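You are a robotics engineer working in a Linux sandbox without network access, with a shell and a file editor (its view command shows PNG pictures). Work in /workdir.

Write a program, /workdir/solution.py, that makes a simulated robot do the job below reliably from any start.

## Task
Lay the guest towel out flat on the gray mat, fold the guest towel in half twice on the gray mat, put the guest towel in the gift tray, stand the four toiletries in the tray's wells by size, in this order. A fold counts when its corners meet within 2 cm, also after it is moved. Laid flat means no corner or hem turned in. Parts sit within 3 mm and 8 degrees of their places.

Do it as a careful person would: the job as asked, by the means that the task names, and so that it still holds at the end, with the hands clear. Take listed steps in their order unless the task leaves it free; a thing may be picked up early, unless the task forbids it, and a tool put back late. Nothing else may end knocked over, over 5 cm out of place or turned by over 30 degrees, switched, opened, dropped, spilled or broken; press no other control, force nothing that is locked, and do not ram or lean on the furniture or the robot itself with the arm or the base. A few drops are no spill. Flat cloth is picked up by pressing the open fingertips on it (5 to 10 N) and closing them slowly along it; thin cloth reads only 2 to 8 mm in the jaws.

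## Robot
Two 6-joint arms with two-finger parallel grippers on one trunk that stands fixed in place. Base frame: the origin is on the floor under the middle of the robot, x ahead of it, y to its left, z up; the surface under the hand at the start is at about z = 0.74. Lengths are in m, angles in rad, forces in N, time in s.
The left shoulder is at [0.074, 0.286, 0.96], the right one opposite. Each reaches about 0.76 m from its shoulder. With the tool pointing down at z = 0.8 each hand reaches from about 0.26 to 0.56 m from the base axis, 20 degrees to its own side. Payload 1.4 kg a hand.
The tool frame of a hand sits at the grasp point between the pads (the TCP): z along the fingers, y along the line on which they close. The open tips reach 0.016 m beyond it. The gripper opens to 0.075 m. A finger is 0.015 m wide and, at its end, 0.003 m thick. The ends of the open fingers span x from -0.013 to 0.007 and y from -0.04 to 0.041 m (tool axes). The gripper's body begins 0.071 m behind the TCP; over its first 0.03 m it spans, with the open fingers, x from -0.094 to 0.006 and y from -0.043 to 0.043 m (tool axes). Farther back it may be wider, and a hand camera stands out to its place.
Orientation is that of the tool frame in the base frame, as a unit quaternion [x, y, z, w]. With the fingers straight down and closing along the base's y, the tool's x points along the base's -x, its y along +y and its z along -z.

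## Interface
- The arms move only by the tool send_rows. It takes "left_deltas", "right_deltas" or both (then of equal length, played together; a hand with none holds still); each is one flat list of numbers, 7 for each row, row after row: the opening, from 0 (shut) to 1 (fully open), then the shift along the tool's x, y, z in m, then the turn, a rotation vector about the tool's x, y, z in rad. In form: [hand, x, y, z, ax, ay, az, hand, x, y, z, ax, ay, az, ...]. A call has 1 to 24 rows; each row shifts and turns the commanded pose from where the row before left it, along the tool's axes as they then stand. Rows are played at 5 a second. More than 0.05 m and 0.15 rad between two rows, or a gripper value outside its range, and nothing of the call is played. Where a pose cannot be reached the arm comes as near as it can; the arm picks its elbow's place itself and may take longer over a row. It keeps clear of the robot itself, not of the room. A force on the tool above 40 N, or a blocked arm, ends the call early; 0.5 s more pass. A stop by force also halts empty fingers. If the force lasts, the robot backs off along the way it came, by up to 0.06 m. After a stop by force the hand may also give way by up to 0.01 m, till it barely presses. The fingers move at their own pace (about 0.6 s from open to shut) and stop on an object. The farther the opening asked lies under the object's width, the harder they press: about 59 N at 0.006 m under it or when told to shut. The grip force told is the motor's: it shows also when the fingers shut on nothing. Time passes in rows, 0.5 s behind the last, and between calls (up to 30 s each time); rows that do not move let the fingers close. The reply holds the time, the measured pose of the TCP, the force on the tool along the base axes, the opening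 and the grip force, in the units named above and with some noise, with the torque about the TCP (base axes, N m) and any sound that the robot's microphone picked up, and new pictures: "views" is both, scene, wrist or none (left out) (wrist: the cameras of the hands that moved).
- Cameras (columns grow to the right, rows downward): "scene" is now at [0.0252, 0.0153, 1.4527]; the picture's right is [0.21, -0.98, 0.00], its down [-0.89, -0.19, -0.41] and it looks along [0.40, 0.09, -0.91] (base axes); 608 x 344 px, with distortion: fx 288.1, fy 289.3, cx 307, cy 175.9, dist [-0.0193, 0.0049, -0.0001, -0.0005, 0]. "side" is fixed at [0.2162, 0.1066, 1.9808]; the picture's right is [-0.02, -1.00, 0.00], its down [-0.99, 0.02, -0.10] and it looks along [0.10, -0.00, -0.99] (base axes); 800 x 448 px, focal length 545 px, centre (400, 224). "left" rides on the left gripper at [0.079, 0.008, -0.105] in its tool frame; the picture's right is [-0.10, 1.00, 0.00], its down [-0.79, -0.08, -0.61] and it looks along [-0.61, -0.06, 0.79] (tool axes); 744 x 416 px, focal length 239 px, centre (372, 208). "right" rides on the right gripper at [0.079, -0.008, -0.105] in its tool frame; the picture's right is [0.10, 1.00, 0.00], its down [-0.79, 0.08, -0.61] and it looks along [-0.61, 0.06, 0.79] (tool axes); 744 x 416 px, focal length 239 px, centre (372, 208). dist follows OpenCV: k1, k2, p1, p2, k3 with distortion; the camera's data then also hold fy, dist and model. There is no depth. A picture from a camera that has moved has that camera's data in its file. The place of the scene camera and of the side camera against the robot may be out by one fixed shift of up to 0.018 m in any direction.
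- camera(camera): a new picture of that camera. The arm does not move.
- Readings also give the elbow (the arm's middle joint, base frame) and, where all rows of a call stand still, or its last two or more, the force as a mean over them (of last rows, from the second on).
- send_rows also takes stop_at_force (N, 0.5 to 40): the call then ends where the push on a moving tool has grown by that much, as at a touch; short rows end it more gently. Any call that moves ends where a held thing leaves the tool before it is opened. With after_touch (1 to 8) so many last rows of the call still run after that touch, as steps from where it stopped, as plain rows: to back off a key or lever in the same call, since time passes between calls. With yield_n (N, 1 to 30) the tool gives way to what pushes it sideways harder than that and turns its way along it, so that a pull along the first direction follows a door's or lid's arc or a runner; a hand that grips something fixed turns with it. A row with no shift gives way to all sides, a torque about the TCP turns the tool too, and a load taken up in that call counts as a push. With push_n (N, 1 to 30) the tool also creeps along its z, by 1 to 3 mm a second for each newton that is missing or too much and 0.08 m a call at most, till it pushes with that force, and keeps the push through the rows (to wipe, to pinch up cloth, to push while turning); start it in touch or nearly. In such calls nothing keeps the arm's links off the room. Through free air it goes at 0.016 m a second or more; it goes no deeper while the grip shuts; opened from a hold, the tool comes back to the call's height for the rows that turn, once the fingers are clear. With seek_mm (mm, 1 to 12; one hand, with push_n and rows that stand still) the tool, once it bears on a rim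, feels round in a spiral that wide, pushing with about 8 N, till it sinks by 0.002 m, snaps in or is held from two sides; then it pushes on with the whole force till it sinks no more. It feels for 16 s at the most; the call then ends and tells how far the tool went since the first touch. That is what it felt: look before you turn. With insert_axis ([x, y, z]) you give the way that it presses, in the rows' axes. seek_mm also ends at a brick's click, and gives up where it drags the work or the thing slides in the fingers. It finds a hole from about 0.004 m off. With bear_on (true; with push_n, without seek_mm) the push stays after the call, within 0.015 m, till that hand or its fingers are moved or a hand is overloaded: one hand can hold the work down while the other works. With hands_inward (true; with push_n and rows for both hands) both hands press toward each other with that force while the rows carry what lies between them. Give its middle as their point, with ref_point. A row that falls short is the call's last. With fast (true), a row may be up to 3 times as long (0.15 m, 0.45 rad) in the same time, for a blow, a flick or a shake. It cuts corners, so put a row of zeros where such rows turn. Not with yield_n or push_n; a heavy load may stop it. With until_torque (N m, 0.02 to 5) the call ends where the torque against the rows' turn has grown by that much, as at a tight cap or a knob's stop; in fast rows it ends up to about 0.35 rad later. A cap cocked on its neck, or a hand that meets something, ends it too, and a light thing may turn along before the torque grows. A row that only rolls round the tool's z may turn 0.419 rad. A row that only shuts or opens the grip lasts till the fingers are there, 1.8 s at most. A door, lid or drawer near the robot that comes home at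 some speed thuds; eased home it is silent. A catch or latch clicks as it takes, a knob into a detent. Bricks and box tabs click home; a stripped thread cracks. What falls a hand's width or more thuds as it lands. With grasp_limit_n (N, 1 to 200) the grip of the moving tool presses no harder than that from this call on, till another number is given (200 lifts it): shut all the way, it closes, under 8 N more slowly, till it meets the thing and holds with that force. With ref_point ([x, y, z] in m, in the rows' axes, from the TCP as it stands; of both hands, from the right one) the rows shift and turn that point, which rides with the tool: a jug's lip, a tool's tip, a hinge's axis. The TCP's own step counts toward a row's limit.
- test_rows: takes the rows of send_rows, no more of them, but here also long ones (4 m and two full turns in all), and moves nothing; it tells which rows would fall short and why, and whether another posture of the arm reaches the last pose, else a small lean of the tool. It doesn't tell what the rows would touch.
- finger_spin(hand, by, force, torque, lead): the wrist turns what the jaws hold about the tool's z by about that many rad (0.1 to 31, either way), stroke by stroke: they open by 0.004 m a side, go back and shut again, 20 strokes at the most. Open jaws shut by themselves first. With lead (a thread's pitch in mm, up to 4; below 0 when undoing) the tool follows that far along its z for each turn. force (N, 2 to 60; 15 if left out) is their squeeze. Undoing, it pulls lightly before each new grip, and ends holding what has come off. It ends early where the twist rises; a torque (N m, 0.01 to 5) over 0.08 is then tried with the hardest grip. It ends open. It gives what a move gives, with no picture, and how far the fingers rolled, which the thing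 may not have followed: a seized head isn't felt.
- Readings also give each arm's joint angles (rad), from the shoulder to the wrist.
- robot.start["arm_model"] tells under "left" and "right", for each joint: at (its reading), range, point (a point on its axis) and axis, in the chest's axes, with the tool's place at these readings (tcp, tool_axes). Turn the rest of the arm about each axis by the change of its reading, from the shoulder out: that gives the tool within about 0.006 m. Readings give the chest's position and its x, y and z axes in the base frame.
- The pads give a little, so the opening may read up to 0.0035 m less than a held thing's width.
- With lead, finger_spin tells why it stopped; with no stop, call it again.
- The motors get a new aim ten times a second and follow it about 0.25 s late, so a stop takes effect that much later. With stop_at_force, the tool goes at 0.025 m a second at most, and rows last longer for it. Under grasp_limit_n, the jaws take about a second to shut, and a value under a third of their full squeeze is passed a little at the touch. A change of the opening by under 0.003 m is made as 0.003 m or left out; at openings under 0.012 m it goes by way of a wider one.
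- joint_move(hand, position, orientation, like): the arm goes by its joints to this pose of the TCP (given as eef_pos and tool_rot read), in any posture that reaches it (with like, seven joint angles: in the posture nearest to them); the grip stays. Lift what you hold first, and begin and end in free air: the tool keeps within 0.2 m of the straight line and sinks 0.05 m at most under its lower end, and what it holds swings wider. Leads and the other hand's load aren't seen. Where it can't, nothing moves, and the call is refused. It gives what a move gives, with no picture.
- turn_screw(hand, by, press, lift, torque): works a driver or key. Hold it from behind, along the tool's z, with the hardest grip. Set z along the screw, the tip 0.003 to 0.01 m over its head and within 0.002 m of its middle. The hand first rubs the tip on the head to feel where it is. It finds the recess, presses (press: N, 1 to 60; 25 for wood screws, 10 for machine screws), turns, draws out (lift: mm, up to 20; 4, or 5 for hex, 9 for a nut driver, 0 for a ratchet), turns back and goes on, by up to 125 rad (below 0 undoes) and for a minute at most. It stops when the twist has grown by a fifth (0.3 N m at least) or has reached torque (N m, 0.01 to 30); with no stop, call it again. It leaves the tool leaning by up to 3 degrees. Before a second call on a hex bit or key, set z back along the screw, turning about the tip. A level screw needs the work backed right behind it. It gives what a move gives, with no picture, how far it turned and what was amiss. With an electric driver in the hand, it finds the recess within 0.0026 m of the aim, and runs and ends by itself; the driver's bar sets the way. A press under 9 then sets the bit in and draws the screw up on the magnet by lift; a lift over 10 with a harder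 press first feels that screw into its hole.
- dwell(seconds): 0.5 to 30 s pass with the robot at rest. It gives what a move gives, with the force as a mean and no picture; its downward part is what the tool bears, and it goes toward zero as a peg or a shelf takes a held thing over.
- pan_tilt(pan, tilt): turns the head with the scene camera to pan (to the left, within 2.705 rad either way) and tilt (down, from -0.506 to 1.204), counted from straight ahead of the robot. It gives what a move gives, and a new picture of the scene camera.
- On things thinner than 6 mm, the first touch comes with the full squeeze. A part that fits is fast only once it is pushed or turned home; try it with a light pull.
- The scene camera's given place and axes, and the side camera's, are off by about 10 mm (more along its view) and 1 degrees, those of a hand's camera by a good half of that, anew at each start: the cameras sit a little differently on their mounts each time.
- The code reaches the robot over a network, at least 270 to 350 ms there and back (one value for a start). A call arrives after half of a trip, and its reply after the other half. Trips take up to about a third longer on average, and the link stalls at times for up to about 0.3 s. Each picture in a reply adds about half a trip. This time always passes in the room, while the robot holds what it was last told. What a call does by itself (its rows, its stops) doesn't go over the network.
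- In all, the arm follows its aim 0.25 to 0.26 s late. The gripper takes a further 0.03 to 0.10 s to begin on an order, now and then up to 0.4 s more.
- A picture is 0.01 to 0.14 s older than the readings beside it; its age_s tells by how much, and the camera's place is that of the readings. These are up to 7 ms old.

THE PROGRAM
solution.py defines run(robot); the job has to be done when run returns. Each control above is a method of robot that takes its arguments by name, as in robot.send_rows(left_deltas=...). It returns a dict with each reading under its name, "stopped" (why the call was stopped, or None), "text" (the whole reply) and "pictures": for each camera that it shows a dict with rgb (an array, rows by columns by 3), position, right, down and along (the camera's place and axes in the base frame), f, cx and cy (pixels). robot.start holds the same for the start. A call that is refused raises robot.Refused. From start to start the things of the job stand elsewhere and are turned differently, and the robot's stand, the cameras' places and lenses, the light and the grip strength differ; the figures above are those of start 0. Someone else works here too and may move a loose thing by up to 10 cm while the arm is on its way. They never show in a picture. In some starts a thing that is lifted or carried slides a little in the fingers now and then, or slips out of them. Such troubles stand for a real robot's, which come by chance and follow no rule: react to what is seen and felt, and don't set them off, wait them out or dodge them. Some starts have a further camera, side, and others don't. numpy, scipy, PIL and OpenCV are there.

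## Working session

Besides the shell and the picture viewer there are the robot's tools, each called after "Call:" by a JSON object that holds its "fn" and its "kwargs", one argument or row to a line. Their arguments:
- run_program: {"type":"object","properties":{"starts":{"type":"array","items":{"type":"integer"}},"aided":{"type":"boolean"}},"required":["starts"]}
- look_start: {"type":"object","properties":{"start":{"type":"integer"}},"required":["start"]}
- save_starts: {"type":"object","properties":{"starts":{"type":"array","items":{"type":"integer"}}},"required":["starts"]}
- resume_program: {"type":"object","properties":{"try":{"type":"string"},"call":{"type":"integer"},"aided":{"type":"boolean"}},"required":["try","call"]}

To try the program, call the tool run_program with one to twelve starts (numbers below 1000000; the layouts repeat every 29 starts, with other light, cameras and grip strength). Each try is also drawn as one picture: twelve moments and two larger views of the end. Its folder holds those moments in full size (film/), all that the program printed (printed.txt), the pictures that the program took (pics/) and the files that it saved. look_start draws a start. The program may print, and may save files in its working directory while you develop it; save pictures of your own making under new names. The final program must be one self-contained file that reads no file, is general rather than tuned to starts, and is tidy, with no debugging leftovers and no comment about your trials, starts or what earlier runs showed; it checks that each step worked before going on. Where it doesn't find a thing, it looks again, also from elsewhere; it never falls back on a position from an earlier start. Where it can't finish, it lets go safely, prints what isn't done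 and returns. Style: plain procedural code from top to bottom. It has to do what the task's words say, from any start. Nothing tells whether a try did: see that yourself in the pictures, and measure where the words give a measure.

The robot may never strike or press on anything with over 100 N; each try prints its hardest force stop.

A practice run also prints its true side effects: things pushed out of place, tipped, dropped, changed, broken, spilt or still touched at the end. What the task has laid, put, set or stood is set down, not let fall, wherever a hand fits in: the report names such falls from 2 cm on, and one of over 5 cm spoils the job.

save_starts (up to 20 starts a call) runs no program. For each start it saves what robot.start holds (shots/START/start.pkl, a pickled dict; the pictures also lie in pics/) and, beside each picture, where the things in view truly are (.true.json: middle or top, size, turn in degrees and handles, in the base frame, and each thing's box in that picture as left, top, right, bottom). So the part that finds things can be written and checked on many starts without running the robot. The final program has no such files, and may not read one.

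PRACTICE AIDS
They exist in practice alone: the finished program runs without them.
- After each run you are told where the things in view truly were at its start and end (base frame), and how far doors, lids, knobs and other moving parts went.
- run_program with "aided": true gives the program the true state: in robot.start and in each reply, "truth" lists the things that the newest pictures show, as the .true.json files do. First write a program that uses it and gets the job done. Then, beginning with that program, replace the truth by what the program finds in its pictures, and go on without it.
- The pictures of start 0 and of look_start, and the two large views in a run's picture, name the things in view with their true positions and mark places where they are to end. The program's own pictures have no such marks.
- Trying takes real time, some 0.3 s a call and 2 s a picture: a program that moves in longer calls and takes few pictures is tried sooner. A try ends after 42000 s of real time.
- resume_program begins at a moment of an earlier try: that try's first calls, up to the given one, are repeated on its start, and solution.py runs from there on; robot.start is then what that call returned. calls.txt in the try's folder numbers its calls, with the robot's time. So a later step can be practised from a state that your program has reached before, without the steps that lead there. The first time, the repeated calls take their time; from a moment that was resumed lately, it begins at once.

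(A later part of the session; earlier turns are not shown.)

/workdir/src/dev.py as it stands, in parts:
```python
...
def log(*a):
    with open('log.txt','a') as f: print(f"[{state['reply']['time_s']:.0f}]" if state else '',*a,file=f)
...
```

Call:
{"fn": "run_program", "kwargs": {
  "starts": [350,381,412,443,474,507,539,570,602,633,665,695],
  "aided": true
}}

```text
start 350: the program ran to its end; ended at 358 s after 146 calls; force stops 0; side effects: none; picture: runs/024_start350/film.png
truly, at the start (base frame, m): guest towel middle [0.443, 0.432, 0.761], its own corners [[0.403, 0.538, 0.743], [0.375, 0.382, 0.743], [0.344, 0.329, 0.743], [0.457, 0.526, 0.787]], 31% lying open; gray mat top [0.421, 0.24, 0.74], turned -90.0 degrees; gift tray top [0.454, 0.001, 0.755], turned -93.0 degrees; gift tray middle [0.453, -0.035, 0.762], turned -93.0 degrees; hand cream pot middle [0.286, -0.009, 0.774], turned -93.0 degrees; rose oil vial middle [0.272, -0.155, 0.785], turned -179.0 degrees; bath salts tube middle [0.289, 0.071, 0.779], turned -93.0 degrees; balm stick middle [0.275, -0.064, 0.783], turned -49.0 degrees; black prep board middle [0.413, -0.033, 0.745], turned -93.0 degrees
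truly, at the end (base frame, m): guest towel middle [0.399, 0.512, 0.759], its own corners [[0.47, 0.583, 0.743], [0.456, 0.583, 0.75], [0.451, 0.594, 0.752], [0.461, 0.577, 0.763]], 22% lying open; gray mat top [0.421, 0.24, 0.74], turned -90.0 degrees; gift tray top [0.454, 0.001, 0.755], turned -93.0 degrees; gift tray middle [0.453, -0.035, 0.762], turned -93.0 degrees; hand cream pot middle [0.286, -0.009, 0.774], turned -93.0 degrees; rose oil vial middle [0.272, -0.155, 0.785], turned -179.0 degrees; bath salts tube middle [0.289, 0.071, 0.779], turned -93.0 degrees; balm stick middle [0.275, -0.064, 0.783], turned -49.0 degrees

start 381: the program ran to its end; ended at 373 s after 149 calls; force stops 0; side effects: none; picture: runs/024_start381/film.png
truly, at the start (base frame, m): guest towel middle [0.393, 0.432, 0.761], its own corners [[0.353, 0.538, 0.743], [0.325, 0.381, 0.743], [0.294, 0.329, 0.743], [0.407, 0.526, 0.787]], 31% lying open; gray mat top [0.371, 0.24, 0.74], turned -90.0 degrees; gift tray top [0.389, -0.006, 0.755], turned 2.0 degrees; gift tray middle [0.425, -0.005, 0.762], turned 2.0 degrees; hand cream pot middle [0.328, -0.175, 0.774], turned -95.0 degrees; rose oil vial middle [0.232, -0.191, 0.785], turned -138.0 degrees; bath salts tube middle [0.233, 0.038, 0.779], turned -90.0 degrees; balm stick middle [0.233, -0.11, 0.783], turned -90.0 degrees; black prep board middle [0.361, -0.06, 0.745], turned -90.0 degrees
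truly, at the end (base frame, m): guest towel middle [0.381, 0.464, 0.76], its own corners [[0.441, 0.521, 0.743], [0.423, 0.545, 0.746], [0.448, 0.539, 0.743], [0.45, 0.526, 0.753]], 22% lying open; gray mat top [0.371, 0.24, 0.74], turned -90.0 degrees; gift tray top [0.389, -0.006, 0.755], turned 2.0 degrees; gift tray middle [0.425, -0.005, 0.762], turned 2.0 degrees; hand cream pot middle [0.328, -0.175, 0.774], turned -95.0 degrees; rose oil vial middle [0.232, -0.191, 0.785], turned -138.0 degrees; bath salts tube middle [0.233, 0.038, 0.779], turned -90.0 degrees; balm stick middle [0.233, -0.11, 0.783], turned -90.0 degrees

start 412: the program ran to its end; ended at 312 s after 127 calls; force stops 0; side effects: none; picture: runs/024_start412/film.png
truly, at the start (base frame, m): guest towel middle [0.493, 0.432, 0.761], its own corners [[0.453, 0.538, 0.743], [0.425, 0.381, 0.743], [0.394, 0.329, 0.743], [0.507, 0.526, 0.787]], 31% lying open; gray mat top [0.471, 0.24, 0.74], turned -90.0 degrees; gift tray top [0.501, -0.024, 0.755], turned -90.0 degrees; gift tray middle [0.501, -0.06, 0.762], turned -90.0 degrees; hand cream pot middle [0.333, -0.042, 0.774], turned -90.0 degrees; rose oil vial middle [0.327, -0.19, 0.785], turned 85.0 degrees; bath salts tube middle [0.333, 0.038, 0.779], turned -90.0 degrees; balm stick middle [0.333, -0.11, 0.783], turned -90.0 degrees; black prep board middle [0.461, -0.06, 0.745], turned -90.0 degrees
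truly, at the end (base frame, m): guest towel middle [0.396, 0.338, 0.747], its own corners [[0.451, 0.525, 0.746], [0.437, 0.527, 0.756], [0.464, 0.165, 0.753], [0.468, 0.156, 0.743]], 52% lying open; gray mat top [0.471, 0.24, 0.74], turned -90.0 degrees; gift tray top [0.501, -0.024, 0.755], turned -90.0 degrees; gift tray middle [0.501, -0.06, 0.762], turned -90.0 degrees; hand cream pot middle [0.333, -0.042, 0.774], turned -90.0 degrees; rose oil vial middle [0.327, -0.19, 0.785], turned 85.0 degrees; bath salts tube middle [0.333, 0.038, 0.779], turned -90.0 degrees; balm stick middle [0.333, -0.11, 0.783], turned -90.0 degrees

start 443: the program ran to its end; ended at 213 s after 84 calls; force stops 0; side effects: none; picture: runs/024_start443/film.png
truly, at the start (base frame, m): guest towel middle [0.393, 0.482, 0.761], its own corners [[0.353, 0.588, 0.743], [0.325, 0.431, 0.743], [0.294, 0.379, 0.743], [0.407, 0.576, 0.787]], 31% lying open; gray mat top [0.371, 0.29, 0.74], turned -90.0 degrees; gift tray top [0.401, 0.026, 0.755], turned -90.0 degrees; gift tray middle [0.401, -0.01, 0.762], turned -90.0 degrees; hand cream pot middle [0.233, 0.008, 0.774], turned -90.0 degrees; rose oil vial middle [0.233, -0.118, 0.785], turned -90.0 degrees; bath salts tube middle [0.233, 0.088, 0.779], turned -90.0 degrees; balm stick middle [0.233, -0.06, 0.783], turned -90.0 degrees; black prep board middle [0.361, -0.01, 0.745], turned -90.0 degrees
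truly, at the end (base frame, m): guest towel middle [0.417, 0.341, 0.744], its own corners [[0.544, 0.53, 0.744], [0.286, 0.525, 0.743], [0.288, 0.158, 0.75], [0.489, 0.17, 0.743]], 97% lying open; gray mat top [0.371, 0.29, 0.74], turned -90.0 degrees; gift tray top [0.401, 0.026, 0.755], turned -90.0 degrees; gift tray middle [0.401, -0.01, 0.762], turned -90.0 degrees; hand cream pot middle [0.233, 0.008, 0.774], turned -90.0 degrees; rose oil vial middle [0.233, -0.118, 0.785], turned -90.0 degrees; bath salts tube middle [0.233, 0.088, 0.779], turned -90.0 degrees; balm stick middle [0.233, -0.06, 0.783], turned -90.0 degrees

start 474: the program ran to its end; ended at 294 s after 118 calls; force stops 0; side effects: none; picture: runs/024_start474/film.png
truly, at the start (base frame, m): guest towel middle [0.393, 0.432, 0.761], its own corners [[0.353, 0.538, 0.743], [0.325, 0.381, 0.743], [0.294, 0.329, 0.743], [0.407, 0.526, 0.787]], 31% lying open; gray mat top [0.371, 0.24, 0.74], turned -90.0 degrees; gift tray top [0.505, 0.069, 0.755], turned 178.0 degrees; gift tray middle [0.469, 0.071, 0.762], turned 178.0 degrees; hand cream pot middle [0.255, 0.001, 0.774], turned -89.0 degrees; rose oil vial middle [0.258, -0.125, 0.785], turned -89.0 degrees; bath salts tube middle [0.358, -0.121, 0.779], turned 92.0 degrees; balm stick middle [0.284, 0.064, 0.783], turned 167.0 degrees; black prep board middle [0.383, -0.014, 0.745], turned -89.0 degrees
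truly, at the end (base frame, m): guest towel middle [0.386, 0.465, 0.747], its own corners [[0.45, 0.278, 0.743], [0.444, 0.284, 0.749], [0.437, 0.654, 0.75], [0.444, 0.649, 0.743]], 51% lying open; gray mat top [0.371, 0.24, 0.74], turned -90.0 degrees; gift tray top [0.505, 0.069, 0.755], turned 178.0 degrees; gift tray middle [0.469, 0.071, 0.762], turned 178.0 degrees; hand cream pot middle [0.255, 0.001, 0.774], turned -89.0 degrees; rose oil vial middle [0.258, -0.125, 0.785], turned -89.0 degrees; bath salts tube middle [0.358, -0.121, 0.779], turned 92.0 degrees; balm stick middle [0.284, 0.064, 0.783], turned 167.0 degrees

start 507: the program ran to its end; ended at 356 s after 148 calls; force stops 0; side effects: none; picture: runs/024_start507/film.png
truly, at the start (base frame, m): guest towel middle [0.443, 0.482, 0.761], its own corners [[0.403, 0.588, 0.743], [0.375, 0.431, 0.743], [0.344, 0.379, 0.743], [0.457, 0.576, 0.787]], 31% lying open; gray mat top [0.421, 0.29, 0.74], turned -90.0 degrees; gift tray top [0.451, 0.026, 0.755], turned -90.0 degrees; gift tray middle [0.451, -0.01, 0.762], turned -90.0 degrees; hand cream pot middle [0.292, 0.015, 0.774], turned -178.0 degrees; rose oil vial middle [0.297, -0.131, 0.785], turned -155.0 degrees; bath salts tube middle [0.283, 0.088, 0.779], turned -90.0 degrees; balm stick middle [0.3, -0.06, 0.783], turned 150.0 degrees; black prep board middle [0.411, -0.01, 0.745], turned -90.0 degrees
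truly, at the end (base frame, m): guest towel middle [0.36, 0.459, 0.756], its own corners [[0.427, 0.539, 0.743], [0.426, 0.541, 0.75], [0.428, 0.535, 0.754], [0.44, 0.513, 0.762]], 25% lying open; gray mat top [0.421, 0.29, 0.74], turned -90.0 degrees; gift tray top [0.451, 0.026, 0.755], turned -90.0 degrees; gift tray middle [0.451, -0.01, 0.762], turned -90.0 degrees; hand cream pot middle [0.292, 0.015, 0.774], turned -178.0 degrees; rose oil vial middle [0.297, -0.131, 0.785], turned -155.0 degrees; bath salts tube middle [0.283, 0.088, 0.779], turned -90.0 degrees; balm stick middle [0.3, -0.06, 0.783], turned 150.0 degrees

start 539: the program ran to its end; ended at 204 s after 84 calls; force stops 0; side effects: none; picture: runs/024_start539/film.png
truly, at the start (base frame, m): guest towel middle [0.493, 0.432, 0.761], its own corners [[0.453, 0.538, 0.743], [0.425, 0.381, 0.743], [0.394, 0.329, 0.743], [0.507, 0.526, 0.787]], 31% lying open; gray mat top [0.471, 0.24, 0.74], turned -90.0 degrees; gift tray top [0.494, -0.022, 0.755], turned -90.0 degrees; gift tray middle [0.494, -0.058, 0.762], turned -90.0 degrees; hand cream pot middle [0.326, -0.04, 0.774], turned -90.0 degrees; rose oil vial middle [0.343, -0.172, 0.785], turned 101.0 degrees; bath salts tube middle [0.326, 0.04, 0.779], turned -90.0 degrees; balm stick middle [0.327, -0.108, 0.783], turned -90.0 degrees; black prep board middle [0.454, -0.058, 0.745], turned -90.0 degrees
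truly, at the end (base frame, m): guest towel middle [0.443, 0.268, 0.756], its own corners [[0.385, 0.374, 0.743], [0.397, 0.144, 0.766], [0.393, 0.271, 0.743], [0.488, 0.422, 0.748]], 35% lying open; gray mat top [0.471, 0.24, 0.74], turned -90.0 degrees; gift tray top [0.494, -0.022, 0.755], turned -90.0 degrees; gift tray middle [0.494, -0.058, 0.762], turned -90.0 degrees; hand cream pot middle [0.326, -0.04, 0.774], turned -90.0 degrees; rose oil vial middle [0.343, -0.172, 0.785], turned 101.0 degrees; bath salts tube middle [0.326, 0.04, 0.779], turned -90.0 degrees; balm stick middle [0.327, -0.108, 0.783], turned -90.0 degrees

start 570: the program ran to its end; ended at 365 s after 149 calls; force stops 0; side effects: none; picture: runs/024_start570/film.png
truly, at the start (base frame, m): guest towel middle [0.493, 0.432, 0.761], its own corners [[0.453, 0.538, 0.743], [0.425, 0.382, 0.743], [0.394, 0.329, 0.743], [0.507, 0.526, 0.787]], 31% lying open; gray mat top [0.471, 0.24, 0.74], turned -90.0 degrees; gift tray top [0.494, -0.005, 0.755], turned -89.0 degrees; gift tray middle [0.494, -0.041, 0.762], turned -89.0 degrees; hand cream pot middle [0.326, -0.026, 0.774], turned -89.0 degrees; rose oil vial middle [0.328, -0.152, 0.785], turned -89.0 degrees; bath salts tube middle [0.325, 0.054, 0.779], turned -89.0 degrees; balm stick middle [0.327, -0.079, 0.783], turned 152.0 degrees; black prep board middle [0.454, -0.042, 0.745], turned -89.0 degrees
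truly, at the end (base frame, m): guest towel middle [0.416, 0.453, 0.76], its own corners [[0.427, 0.529, 0.743], [0.428, 0.541, 0.75], [0.438, 0.544, 0.748], [0.454, 0.526, 0.751]], 22% lying open; gray mat top [0.471, 0.24, 0.74], turned -90.0 degrees; gift tray top [0.494, -0.005, 0.755], turned -89.0 degrees; gift tray middle [0.494, -0.041, 0.762], turned -89.0 degrees; hand cream pot middle [0.326, -0.026, 0.774], turned -89.0 degrees; rose oil vial middle [0.328, -0.152, 0.785], turned -89.0 degrees; bath salts tube middle [0.325, 0.054, 0.779], turned -89.0 degrees; balm stick middle [0.327, -0.079, 0.783], turned 152.0 degrees

start 602: the program ran to its end; ended at 365 s after 148 calls; force stops 0; side effects: none; picture: runs/024_start602/film.png
truly, at the start (base frame, m): guest towel middle [0.443, 0.332, 0.761], its own corners [[0.403, 0.438, 0.743], [0.375, 0.281, 0.743], [0.344, 0.229, 0.743], [0.457, 0.426, 0.787]], 31% lying open; gray mat top [0.421, 0.14, 0.74], turned -90.0 degrees; gift tray top [0.531, -0.049, 0.755], turned -90.0 degrees; gift tray middle [0.531, -0.085, 0.762], turned -90.0 degrees; hand cream pot middle [0.29, -0.138, 0.774], turned -89.0 degrees; rose oil vial middle [0.292, -0.264, 0.785], turned -89.0 degrees; bath salts tube middle [0.292, -0.035, 0.779], turned 78.0 degrees; balm stick middle [0.291, -0.206, 0.783], turned -89.0 degrees; black prep board middle [0.418, -0.154, 0.745], turned -89.0 degrees
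truly, at the end (base frame, m): guest towel middle [0.398, 0.415, 0.759], its own corners [[0.383, 0.496, 0.743], [0.417, 0.491, 0.743], [0.431, 0.5, 0.744], [0.464, 0.476, 0.746]], 25% lying open; gray mat top [0.421, 0.14, 0.74], turned -90.0 degrees; gift tray top [0.531, -0.049, 0.755], turned -90.0 degrees; gift tray middle [0.531, -0.085, 0.762], turned -90.0 degrees; hand cream pot middle [0.29, -0.138, 0.774], turned -89.0 degrees; rose oil vial middle [0.292, -0.264, 0.785], turned -89.0 degrees; bath salts tube middle [0.292, -0.035, 0.779], turned 78.0 degrees; balm stick middle [0.291, -0.206, 0.783], turned -89.0 degrees; black prep board middle [0.418, -0.154, 0.745], turned -89.0 degrees

start 633: the program ran to its end; ended at 349 s after 146 calls; force stops 0; side effects: none; picture: runs/024_start633/film.png
truly, at the start (base frame, m): guest towel middle [0.443, 0.532, 0.761], its own corners [[0.403, 0.638, 0.743], [0.375, 0.482, 0.743], [0.344, 0.429, 0.743], [0.457, 0.626, 0.787]], 31% lying open; gray mat top [0.421, 0.34, 0.74], turned -90.0 degrees; gift tray top [0.446, 0.089, 0.755], turned -90.0 degrees; gift tray middle [0.447, 0.053, 0.762], turned -90.0 degrees; hand cream pot middle [0.278, 0.07, 0.774], turned -90.0 degrees; rose oil vial middle [0.279, -0.056, 0.785], turned -90.0 degrees; bath salts tube middle [0.278, 0.15, 0.779], turned -90.0 degrees; balm stick middle [0.296, -0.015, 0.783], turned 106.0 degrees; black prep board middle [0.407, 0.052, 0.745], turned -90.0 degrees
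truly, at the end (base frame, m): guest towel middle [0.397, 0.525, 0.758], its own corners [[0.472, 0.589, 0.752], [0.46, 0.597, 0.766], [0.481, 0.582, 0.759], [0.488, 0.564, 0.75]], 25% lying open; gray mat top [0.421, 0.34, 0.74], turned -90.0 degrees; gift tray top [0.446, 0.089, 0.755], turned -90.0 degrees; gift tray middle [0.447, 0.053, 0.762], turned -90.0 degrees; hand cream pot middle [0.278, 0.07, 0.774], turned -90.0 degrees; rose oil vial middle [0.279, -0.056, 0.785], turned -90.0 degrees; bath salts tube middle [0.278, 0.15, 0.779], turned -90.0 degrees; balm stick middle [0.296, -0.015, 0.783], turned 106.0 degrees

start 665: the program ran to its end; ended at 369 s after 147 calls; force stops 0; side effects: none; picture: runs/024_start665/film.png
truly, at the start (base frame, m): guest towel middle [0.443, 0.482, 0.761], its own corners [[0.403, 0.588, 0.743], [0.375, 0.432, 0.743], [0.344, 0.379, 0.743], [0.457, 0.576, 0.787]], 31% lying open; gray mat top [0.421, 0.29, 0.74], turned -90.0 degrees; gift tray top [0.451, 0.026, 0.755], turned -90.0 degrees; gift tray middle [0.451, -0.01, 0.762], turned -90.0 degrees; hand cream pot middle [0.283, 0.008, 0.774], turned -90.0 degrees; rose oil vial middle [0.283, -0.118, 0.785], turned -90.0 degrees; bath salts tube middle [0.283, 0.088, 0.779], turned -90.0 degrees; balm stick middle [0.299, -0.075, 0.783], turned -122.0 degrees; black prep board middle [0.411, -0.01, 0.745], turned -90.0 degrees
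truly, at the end (base frame, m): guest towel middle [0.429, 0.517, 0.757], its own corners [[0.499, 0.59, 0.743], [0.487, 0.593, 0.748], [0.504, 0.591, 0.75], [0.516, 0.561, 0.756]], 24% lying open; gray mat top [0.421, 0.29, 0.74], turned -90.0 degrees; gift tray top [0.451, 0.026, 0.755], turned -90.0 degrees; gift tray middle [0.451, -0.01, 0.762], turned -90.0 degrees; hand cream pot middle [0.283, 0.008, 0.774], turned -90.0 degrees; rose oil vial middle [0.283, -0.118, 0.785], turned -90.0 degrees; bath salts tube middle [0.283, 0.088, 0.779], turned -90.0 degrees; balm stick middle [0.299, -0.075, 0.783], turned -122.0 degrees

start 695: the program ran to its end; ended at 352 s after 154 calls; force stops 0; side effects: none; picture: runs/024_start695/film.png
truly, at the start (base frame, m): guest towel middle [0.393, 0.432, 0.761], its own corners [[0.353, 0.538, 0.743], [0.325, 0.381, 0.743], [0.294, 0.329, 0.743], [0.407, 0.526, 0.787]], 31% lying open; gray mat top [0.371, 0.24, 0.74], turned -90.0 degrees; gift tray top [0.486, 0.023, 0.755], turned 168.0 degrees; gift tray middle [0.451, 0.03, 0.762], turned 168.0 degrees; hand cream pot middle [0.315, -0.155, 0.774], turned 160.0 degrees; rose oil vial middle [0.384, -0.167, 0.785], turned 0.0 degrees; bath salts tube middle [0.248, 0.047, 0.779], turned -146.0 degrees; balm stick middle [0.246, -0.167, 0.783], turned -176.0 degrees; black prep board middle [0.369, -0.043, 0.745], turned -92.0 degrees
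truly, at the end (base frame, m): guest towel middle [0.444, 0.599, 0.756], its own corners [[0.524, 0.64, 0.76], [0.517, 0.663, 0.752], [0.507, 0.674, 0.747], [0.507, 0.658, 0.743]], 24% lying open; gray mat top [0.371, 0.24, 0.74], turned -90.0 degrees; gift tray top [0.491, 0.019, 0.755], turned 166.0 degrees; gift tray middle [0.456, 0.028, 0.762], turned 166.0 degrees; hand cream pot middle [0.315, -0.155, 0.774], turned 160.0 degrees; rose oil vial middle [0.384, -0.167, 0.785], turned 0.0 degrees; bath salts tube middle [0.248, 0.047, 0.779], turned -146.0 degrees; balm stick middle [0.246, -0.167, 0.783], turned -176.0 degrees
```

```bash
cd /workdir && cat > tools/ev.py <<'E'
# per-start event table: fold 1 (top - bottom per side), then the 4-corner stack after each step
import sys,re,glob,os,numpy as np
np.set_printoptions(precision=1,suppress=True,linewidth=200)
def events(d):
    out=[]; n=0
    for l in open(d+'/log.txt'):
        if l.startswith('  #'): n=int(l.split()[0][1:]); continue
        m=re.match(r'\[(\d+)\] ([\w ]+?) TOWEL (\[\[.*\]\]) open ([\d.]+) top ([\d.]+)',l)
        if m: out.append((m.group(2),np.array(eval(m.group(3)))*100,n,int(m.group(1)),float(m.group(5))))
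        elif ' FLAT' in l or ' MISS' in l or '] op ' in l or '] far ' in l: out.append((l.split(' ',1)[1].strip(),None,n,0,0))
    return out
def runs(k): return sorted(glob.glob(f'/workdir/runs/{k}_start*'),key=lambda s:int(s.split('start')[-1]))
def span(c,k=2): return np.linalg.norm((c[:,None]-c)[...,:k],axis=-1).max()
if __name__=='__main__':
  for d in runs(sys.argv[1]):
    E=events(d); tags=[e[0] for e in E]
    if 'fold1' not in tags: continue
    c=E[tags.index('fold1')][1]; y=np.argsort(c[:,1]); R=y[:2][np.argsort(c[y[:2],2])]; L=y[2:][np.argsort(c[y[2:],2])]
    print(d.split('start')[-1],open(d+'/log.txt').readline()[4:90].strip())
    if sys.argv[2]=='1':
        F=E[tags.index('FLAT'):tags.index('fold1')+1]; hov=[e[1] for e in F if e[0]=='hover'][-1]
        for h,(lo,u) in (('right',R),('left',L)):
            ws=[e[0].split()[-3:] for e in F if e[0].startswith('far '+h)]
            print('  ',h[0],'W/F',' '.join('%s/%.1f'%(w[0] if w[0]=='None' else '%.1f'%(float(w[0])*100),float(w[2])*100) for w in ws),'drag(%+.1f %+.1f)'%tuple([e[1] for e in F if e[0]=='pinned'][0][lo,:2]-hov[lo,:2]),' '.join('%s(%+.1f %+.1f %.1f)'%(e[0][:4],*(e[1][u]-e[1][lo])) for e in F if e[0] in('opened','lifted','patted')))
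    else:
        order=[L[0],L[1],R[1],R[0]]; op=''
        for t,c,n,ts,top in E[tags.index('fold1')+1:]:
            if c is None: op=t; continue
            if t.split()[0] not in sys.argv[2].split(','): continue
            r=c[order]-[*c[:,:2].mean(0),74.13]
            print('   %-12s'%t,' '.join('(%+.1f %+.1f %.1f)'%(q[1],q[0],q[2]) for q in r),'span %.1f at %.1f %.1f top %.1f #%d'%(span(c),*c[:,:2].mean(0),top*100-74.13,n))
E
python tools/summ.py 024; python tools/ev.py 024 1; grep -h real= runs/024_start*/log.txt | grep -E '#14[5-9]' | cut -c1-40 | tail -8
```

```text
350 v0 L31 l5.0 L68 (BC) r2.8 l3.1 h1:22 L83 (BC) r4.3 l4.0 h1:37 L100 FLAT r5.0 l2.8 F1 0.1 0.6 l8.7 fold2 2.1/2.2 l17.0
381 v1 L31 l6.0 L70 (BC) r4.8 l3.4 h1:20 L86 (BC) r2.4 l3.6 h1:36 L100 FLAT r3.1 l3.4 F1 0.8 2.2 l5.8 fold2 3.8/3.8 l17.0
412 v2 L31 l4.7 L73 (BC) r4.4 l3.6 h1:22 L81 (BC) r4.9 l3.2 h1:33 L93 (BC) r4.4 l2.9 h1:36 L100 FLAT r5.3 l3.8 F1 1.0 1.4
443 v3 L31 l3.7 L76 (BC) r4.7 l2.8 h1:21 L83 (BC) (-A) (C-) l4.0 L36 (BC) r2.2 l4.3 h1:35 MISS L97
474 v4 L31 l5.1 L61 (B-) (-A) (B-) (A-) l3.1 L73 (CB) (--) (--) (B-) r2.7 l2.7 h1:26 L79 (B-) r4.4 l7.1 h1:33 L99 FLAT r3.1 l4.8 F1 0.8 0.9
507 v5 L31 l3.1 L74 (BC) r2.6 l2.9 h1:21 L84 (BC) r5.2 l3.6 h1:37 L99 FLAT r4.9 l4.7 F1 0.9 1.0 l8.6 fold2 3.3/3.7 l13.8
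539 v6 L31 l3.7 L65 (BC) r6.5 l0.0 l0.0 MISS L65 (C-) (-A) l6.0 MISS L23 (-B) (AB) (A-) (--) l6.3 L35
570 v7 L31 l3.6 L64 (BC) r5.6 l4.8 h1:22 L85 (BC) r4.8 l2.8 h1:35 L99 FLAT r5.0 l3.0 F1 0.8 1.6 l4.0 fold2 3.6/4.0 l22.4
602 v8 L31 l3.6 L61 (BC) r5.0 l2.9 h1:22 L83 (BC) r4.3 l6.5 h1:34 L98 FLAT r4.3 l3.2 F1 2.1 2.6 l7.2 fold2 5.1/5.1 l16.9
633 v9 L31 l4.2 L71 (BC) r6.3 l3.9 h1:20 L82 (BC) r4.8 l6.0 h1:30 L96 FLAT r3.0 l3.0 F1 0.4 0.9 l7.5 fold2 4.0/4.0 l14.7
665 v10 L31 l4.4 L67 (BC) r5.3 l5.3 h1:21 L84 (BC) r4.6 l3.7 h1:36 L100 FLAT r4.4 l7.8 F1 0.5 1.9 l7.6 fold2 3.6/3.6 l33.8
695 v11 L31 l5.0 L65 (B-) (-A) (-A) (--) l2.7 L66 (CB) r3.8 l5.4 h1:34 L99 FLAT r3.4 l2.9 F1 0.4 1.2 l7.7 fold2 3.7/4.1 l15.7
350 {'glide': {'right': 0, 'left': 0}, 'from2': 0.04, 'depth2': 0.035, 'ops': ('v', 'b5',
   r W/F 14.5/8.9 14.0/6.8 14.0/6.1 12.4/4.5 drag(+0.7 +0.2) open(-0.1 +0.3 1.5) lift(-0.1 +0.3 1.4) patt(+0.1 +0.1 1.0)
   l W/F 14.4/8.8 15.1/7.0 14.1/4.6 13.5/3.2 drag(+1.1 +0.3) open(-1.7 -0.6 2.2) lift(-0.8 -0.2 1.4) patt(-0.6 -0.1 1.1)
381 {'glide': {'right': 0.012, 'left': 0.012}, 'from2': 0.04, 'depth2': 0.035, 'ops': ('fl
   r W/F 14.7/8.7 14.2/7.3 13.3/5.7 12.9/5.5 drag(+0.8 +0.7) open(-0.6 +0.6 1.0) lift(-0.4 +0.9 1.1) patt(-0.3 +0.7 0.9)
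   l W/F 13.4/9.0 14.8/6.6 13.8/4.7 13.5/3.8 drag(+1.0 +0.3) open(-4.9 -0.3 0.6) lift(-2.2 +0.7 1.4) patt(-2.1 +0.6 1.2)
412 {'glide': {'right': 0.022, 'left': 0.008}, 'from2': 0.04, 'depth2': 0.035, 'ops': ('sc
   r W/F 14.3/9.1 14.0/7.6 14.1/6.5 12.6/5.1 drag(+1.1 +1.2) open(-0.6 +1.0 1.6) lift(-0.5 +1.1 1.4) patt(-0.4 +0.9 1.0)
   l W/F 14.1/8.7 15.1/6.7 14.4/4.7 13.6/3.3 drag(+1.0 +0.8) open(-1.8 +0.1 1.5) lift(-1.5 +0.2 1.2) patt(-1.4 +0.2 1.0)
474 {'glide': {'right': 0.012, 'left': 0.012}, 'from2': 0.06, 'depth2': 0.035, 'ops': ('v'
   r W/F 14.4/8.5 13.2/7.1 12.8/7.2 12.7/7.0 drag(+3.1 +1.1) open(-0.7 +0.6 0.6) lift(-0.7 +0.8 0.6) patt(-0.6 +0.6 0.6)
   l W/F 14.9/8.9 15.3/7.0 14.3/5.1 13.3/3.6 drag(+1.1 +0.3) open(-1.1 +0.1 1.6) lift(-0.8 +0.4 0.7) patt(-0.7 +0.5 0.7)
507 {'glide': {'right': 0.022, 'left': 0.008}, 'from2': 0.06, 'depth2': 0.035, 'ops': ('fl
   r W/F 14.5/9.1 14.3/7.2 13.6/5.3 13.3/5.3 drag(+0.9 +0.6) open(-2.4 +0.7 1.9) lift(-0.4 +0.9 0.8) patt(-0.3 +0.8 0.6)
   l W/F 13.5/9.2 15.0/7.1 14.1/4.7 13.6/3.4 drag(+1.1 +0.5) open(-1.0 +0.6 0.9) lift(-0.9 +0.6 0.9) patt(-0.9 +0.5 0.9)
570 {'glide': {'right': 0.012, 'left': 0.012}, 'from2': 0.04, 'depth2': 0.026, 'ops': ('b5
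   r W/F 15.6/9.2 14.2/7.3 12.9/5.4 12.7/5.2 drag(+1.4 +1.5) open(-0.6 +0.7 0.6) lift(-0.7 +0.7 0.6) patt(-0.6 +0.6 0.6)
   l W/F 14.9/8.6 15.2/6.5 14.4/4.6 13.7/3.4 drag(+1.1 -1.5) open(-2.2 +0.9 1.7) lift(-1.7 +0.5 1.5) patt(-1.5 +0.6 1.0)
602 {'glide': {'right': 0.022, 'left': 0.008}, 'from2': 0.04, 'depth2': 0.026, 'ops': ('v'
   r W/F 14.6/8.8 14.2/7.1 13.5/5.4 14.0/5.5 drag(+1.9 +1.3) open(-1.6 +1.3 1.0) lift(-1.6 +1.2 0.8) patt(-1.8 +1.1 0.6)
   l W/F 14.4/8.9 14.9/6.6 14.7/4.5 14.4/3.1 drag(+0.9 +0.7) open(-2.7 -0.5 1.6) lift(-2.7 -0.3 1.5) patt(-2.6 -0.2 1.1)
633 {'glide': {'right': 0, 'left': 0}, 'from2': 0.06, 'depth2': 0.026, 'ops': ('flat', 'b9
   r W/F 14.4/9.1 14.1/6.9 13.5/5.6 14.4/5.4 drag(+0.4 +0.2) open(-0.1 +0.5 0.6) lift(+0.0 +0.6 0.6) patt(+0.1 +0.4 0.6)
   l W/F 14.9/9.0 15.0/7.0 14.1/4.8 13.7/3.5 drag(+0.7 +0.2) open(-2.4 -2.1 1.9) lift(-1.0 -0.2 1.0) patt(-0.9 -0.2 1.0)
665 {'glide': {'right': 0.012, 'left': 0.012}, 'from2': 0.06, 'depth2': 0.026, 'ops': ('sc
   r W/F 15.3/9.4 14.0/7.5 13.9/6.3 12.9/5.1 drag(+1.2 +1.1) open(-0.5 +0.5 0.7) lift(-0.5 +0.5 0.6) patt(-0.3 +0.4 0.6)
   l W/F 14.3/8.8 15.2/6.6 14.6/4.7 13.8/3.4 drag(+1.6 -0.4) open(-2.4 +0.5 1.8) lift(-2.0 +0.5 1.4) patt(-1.8 +0.5 1.2)
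695 {'glide': {'right': 0.022, 'left': 0.008}, 'from2': 0.06, 'depth2': 0.026, 'ops': ('b5
   r W/F 11.9/9.2 13.9/6.6 17.4/6.2 9.0/4.5 drag(+0.8 +0.7) open(-1.2 +1.1 1.3) lift(-0.9 +1.2 1.3) patt(-0.7 +1.0 1.1)
   l W/F 15.2/9.1 15.2/7.2 14.4/5.2 13.5/3.8 drag(+1.4 +0.1) open(-0.2 -0.1 1.2) lift(+0.1 -0.4 0.5) patt(+0.3 -0.3 0.6)
  #145 t=365.9 real=2772 send_rows {'lef
  #146 t=368.8 real=2778 send_rows {'lef
  #147 t=None real=2779 camera {'camera'
  #145 t=335.4 real=2442 send_rows {'lef
  #146 t=336.7 real=2464 send_rows {'lef
  #147 t=337.9 real=2482 send_rows {'lef
  #148 t=340.8 real=2522 send_rows {'pus
  #149 t=343.7 real=2556 send_rows {'pus
```

```bash
cd /workdir && python tools/ev.py 024 lifted,fold2,after | cut -c1-150
```

```text
350 {'glide': {'right': 0, 'left': 0}, 'from2': 0.04, 'depth2': 0.035, 'ops': ('v', 'b5',
   lifted       (+0.1 +0.4 0.3) (+0.1 -0.1 1.0) (+1.0 -0.2 1.7) (-1.2 -0.1 2.1) span 2.2 at 45.2 58.5 top 4.1 #116
   fold2        (+0.1 +0.3 0.3) (+0.0 -0.1 0.9) (+0.9 -0.3 1.5) (-1.2 +0.0 2.0) span 2.1 at 45.4 58.5 top 4.0 #121
   after v      (+0.0 +0.3 0.2) (-0.1 -0.2 0.8) (+0.9 -0.3 1.1) (-0.9 +0.2 2.1) span 1.9 at 45.3 58.4 top 4.0 #130
   lifted       (-0.1 +1.1 0.2) (-0.1 -0.3 0.9) (+1.0 -0.8 1.1) (-0.7 +0.2 2.2) span 2.2 at 45.9 58.4 top 4.7 #144
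   after b5     (-0.1 +1.1 0.2) (-0.1 -0.3 0.9) (+1.0 -0.8 1.1) (-0.7 +0.2 2.2) span 2.2 at 45.9 58.4 top 4.8 #146
381 {'glide': {'right': 0.012, 'left': 0.012}, 'from2': 0.04, 'depth2': 0.035, 'ops': ('fl
   lifted       (+0.8 +0.0 0.2) (+1.2 -1.9 1.0) (-0.1 +1.2 0.4) (-1.8 +0.5 2.1) span 3.8 at 45.5 58.6 top 3.7 #118
   fold2        (+0.7 -0.0 0.2) (+1.2 -1.8 1.1) (-0.2 +1.2 0.4) (-1.6 +0.7 1.8) span 3.8 at 45.6 58.1 top 3.6 #123
   after flat   (+0.6 -0.3 0.2) (+1.3 -1.6 0.8) (-0.2 +1.2 0.4) (-1.6 +0.8 1.7) span 3.8 at 46.2 53.9 top 3.5 #132
   lifted       (-1.2 +0.0 0.2) (+1.2 -1.8 0.5) (+0.6 +0.8 0.2) (-0.7 +0.9 1.2) span 3.3 at 44.1 53.3 top 4.8 #147
   after b9     (-1.2 +0.0 0.2) (+1.2 -1.8 0.5) (+0.6 +0.8 0.2) (-0.7 +0.9 1.2) span 3.3 at 44.1 53.3 top 4.8 #149
412 {'glide': {'right': 0.022, 'left': 0.008}, 'from2': 0.04, 'depth2': 0.035, 'ops': ('sc
474 {'glide': {'right': 0.012, 'left': 0.012}, 'from2': 0.06, 'depth2': 0.035, 'ops': ('v'
507 {'glide': {'right': 0.022, 'left': 0.008}, 'from2': 0.06, 'depth2': 0.035, 'ops': ('fl
   lifted       (+0.5 +1.0 0.2) (+1.1 +0.2 1.1) (+0.9 -0.4 1.5) (-2.5 -0.8 4.6) span 3.8 at 42.3 58.0 top 4.6 #118
   fold2        (+0.4 +0.5 0.2) (+1.1 -0.3 1.0) (+0.6 -0.5 1.5) (-2.1 +0.5 2.7) span 3.3 at 42.8 58.2 top 4.4 #123
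   after flat   (+0.3 +0.3 0.2) (+0.8 -0.5 0.9) (+0.5 -0.6 1.5) (-1.6 +0.7 2.2) span 2.7 at 42.6 53.2 top 4.3 #132
   lifted       (+0.7 -0.3 0.2) (+0.9 -0.4 0.9) (+0.3 -0.2 1.3) (-1.9 +1.0 2.1) span 3.1 at 43.0 53.2 top 4.2 #146
   after b9     (+0.7 -0.3 0.2) (+0.9 -0.4 0.9) (+0.3 -0.2 1.3) (-1.9 +1.0 2.1) span 3.1 at 43.0 53.2 top 4.2 #148
570 {'glide': {'right': 0.012, 'left': 0.012}, 'from2': 0.04, 'depth2': 0.026, 'ops': ('b5
   lifted       (+0.6 +0.1 0.2) (+0.8 -1.3 0.8) (+0.4 +0.1 1.4) (-1.9 +1.2 2.7) span 3.8 at 47.8 56.9 top 3.8 #118
   fold2        (+0.6 +0.0 0.2) (+0.8 -1.3 0.8) (+0.4 +0.0 1.4) (-1.8 +1.2 2.5) span 3.6 at 48.1 55.9 top 3.8 #123
   lifted       (-1.1 -0.6 0.2) (+0.9 -1.0 1.1) (+1.1 +0.2 1.1) (-0.8 +1.4 1.0) span 2.9 at 46.2 55.4 top 5.1 #138
   after b5     (-1.1 -0.6 0.2) (+0.9 -1.0 1.1) (+1.1 +0.2 1.1) (-0.8 +1.4 1.0) span 2.9 at 46.2 55.4 top 5.1 #140
   after v      (-0.6 -1.0 0.2) (+0.6 -0.9 0.9) (+0.9 +0.1 0.7) (-0.9 +1.7 1.0) span 3.0 at 43.7 53.5 top 5.1 #149
602 {'glide': {'right': 0.022, 'left': 0.008}, 'from2': 0.04, 'depth2': 0.026, 'ops': ('v'
   lifted       (+0.9 +0.6 0.3) (+0.9 -2.0 0.8) (+0.3 -0.3 1.0) (-2.1 +1.6 1.1) span 4.7 at 45.1 49.2 top 4.2 #117
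   fold2        (+0.7 +0.4 0.3) (+1.0 -2.1 0.8) (+0.3 -0.5 1.2) (-2.1 +2.0 0.5) span 5.1 at 45.5 48.8 top 3.9 #122
   after v      (+0.5 +0.2 0.5) (+1.1 -2.0 0.9) (+0.5 -0.4 1.0) (-2.0 +2.3 0.7) span 5.4 at 45.1 48.6 top 3.7 #131
   lifted       (+0.5 -4.1 0.2) (+0.0 -0.7 0.2) (+0.9 +0.7 0.3) (-1.5 +4.0 0.5) span 8.3 at 42.4 49.1 top 4.8 #146
   after b5     (+0.5 -4.1 0.2) (+0.0 -0.7 0.2) (+0.9 +0.7 0.3) (-1.5 +4.0 0.5) span 8.3 at 42.4 49.1 top 4.8 #148
633 {'glide': {'right': 0, 'left': 0}, 'from2': 0.06, 'depth2': 0.026, 'ops': ('flat', 'b9
   lifted       (+1.2 +0.0 0.2) (+1.0 -1.0 1.0) (-0.2 +0.3 1.5) (-2.0 +0.6 1.9) span 3.4 at 48.6 63.8 top 4.4 #116
   fold2        (+1.2 -0.2 0.2) (+1.2 -1.2 1.1) (-0.4 +0.4 1.2) (-2.0 +1.0 1.6) span 4.0 at 48.8 62.6 top 4.1 #121
   after flat   (+1.2 -0.4 0.2) (+1.2 -1.3 1.2) (-0.3 +0.5 1.2) (-2.1 +1.1 1.5) span 4.1 at 47.5 59.0 top 4.0 #129
   lifted       (+0.6 -0.3 1.1) (+1.4 -1.5 2.5) (-0.1 +0.6 1.8) (-1.9 +1.3 0.9) span 4.3 at 47.5 58.3 top 4.3 #144
   after b9     (+0.6 -0.3 1.1) (+1.4 -1.5 2.5) (-0.1 +0.6 1.8) (-1.9 +1.3 0.9) span 4.3 at 47.5 58.3 top 4.3 #146
665 {'glide': {'right': 0.012, 'left': 0.012}, 'from2': 0.06, 'depth2': 0.026, 'ops': ('sc
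   lifted       (+0.3 +0.2 0.2) (+1.0 -1.3 0.9) (+0.5 +0.1 1.2) (-1.7 +0.9 1.5) span 3.5 at 49.0 58.7 top 4.1 #117
   fold2        (+0.2 +0.1 0.2) (+1.0 -1.2 0.8) (+0.4 +0.1 1.1) (-1.8 +1.1 1.1) span 3.6 at 48.8 58.2 top 4.0 #122
   after scoop  (+0.1 -0.3 0.2) (+1.0 -1.4 0.7) (+0.7 +0.2 1.0) (-1.9 +1.4 1.1) span 4.0 at 49.5 58.4 top 3.8 #131
   lifted       (+0.6 -0.2 0.2) (+0.9 -1.5 0.7) (+0.7 +0.2 0.9) (-2.3 +1.5 1.5) span 4.3 at 50.1 58.4 top 4.0 #145
   after b7     (+0.6 -0.2 0.2) (+0.9 -1.5 0.7) (+0.7 +0.2 0.9) (-2.3 +1.5 1.5) span 4.3 at 50.1 58.4 top 4.0 #147
695 {'glide': {'right': 0.022, 'left': 0.008}, 'from2': 0.06, 'depth2': 0.026, 'ops': ('b5
   lifted       (+1.3 -0.5 0.2) (+1.1 -0.3 0.8) (+0.1 +0.3 1.2) (-2.4 +0.7 2.1) span 3.9 at 51.0 66.6 top 4.3 #115
   fold2        (+1.3 -0.5 0.2) (+1.1 -0.4 0.8) (-0.0 +0.2 1.1) (-2.2 +0.7 1.9) span 3.7 at 51.6 66.3 top 4.3 #120
   lifted       (-0.1 -0.7 0.2) (+1.5 -0.7 0.6) (+0.4 +0.3 1.1) (-1.9 +1.0 1.9) span 3.8 at 51.4 65.9 top 4.0 #152
   after b5     (-0.1 -0.7 0.2) (+1.5 -0.7 0.6) (+0.4 +0.3 1.1) (-1.9 +1.0 1.9) span 3.8 at 51.4 65.9 top 4.0 #154
```

```bash
cd /workdir; ls; ls src tools runs | head -100; wc -l src/*.py
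```

```text
__pycache__
pics
runs
shots
solution.py
src
start0
tmp
tools
runs:
003_start0
004_start0
004_start29
004_start58
005_start0
005_start1
005_start15
005_start25
005_start29
005_start36
005_start38
005_start58
005_start65
005_start67
005_start7
005_start9
006_start0
006_start100
006_start117
006_start151
006_start189
006_start219
006_start257
006_start269
006_start31
006_start312
006_start329
006_start62
007_start0
007_start29
008_start0
008_start100
008_start117
008_start151
008_start189
008_start219
008_start257
008_start269
008_start31
008_start312
008_start329
008_start62
009_start0
010_start0
011_start0
012_start0
013_start0
014_start0
015_start123
015_start166
015_start180
015_start215
015_start235
015_start277
015_start314
015_start338
015_start348
015_start44
015_start60
015_start97
016_start132
016_start163
016_start194
016_start224
016_start256
016_start288
016_start296
016_start3
016_start327
016_start34
016_start68
016_start99
017_start106
017_start11
017_start138
017_start171
017_start198
017_start213
017_start253
017_start284
017_start318
017_start345
017_start43
017_start75
018_start108
018_start121
018_start173
018_start176
018_start22
018_start220
018_start240
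018_start273
018_start294
018_start339
018_start53
018_start71
019_start111
019_start118
019_start149
   138 src/a_base.py
   116 src/b_move.py
   229 src/c_see.py
   147 src/d_survey.py
    76 src/dev.py
    86 src/e_tray.py
   136 src/f_hand.py
   117 src/g_towel.py
   327 src/h_cloth.py
    76 src/i_fold.py
   139 src/j_things.py
   339 src/k_wells.py
    16 src/l_main.py
    80 src/x10.py
   107 src/x2.py
    63 src/x3.py
    69 src/x4.py
    21 src/x5.py
    33 src/x6.py
    37 src/x7.py
    13 src/x8.py
    25 src/x9.py
    25 src/xp.py
  2415 total
```

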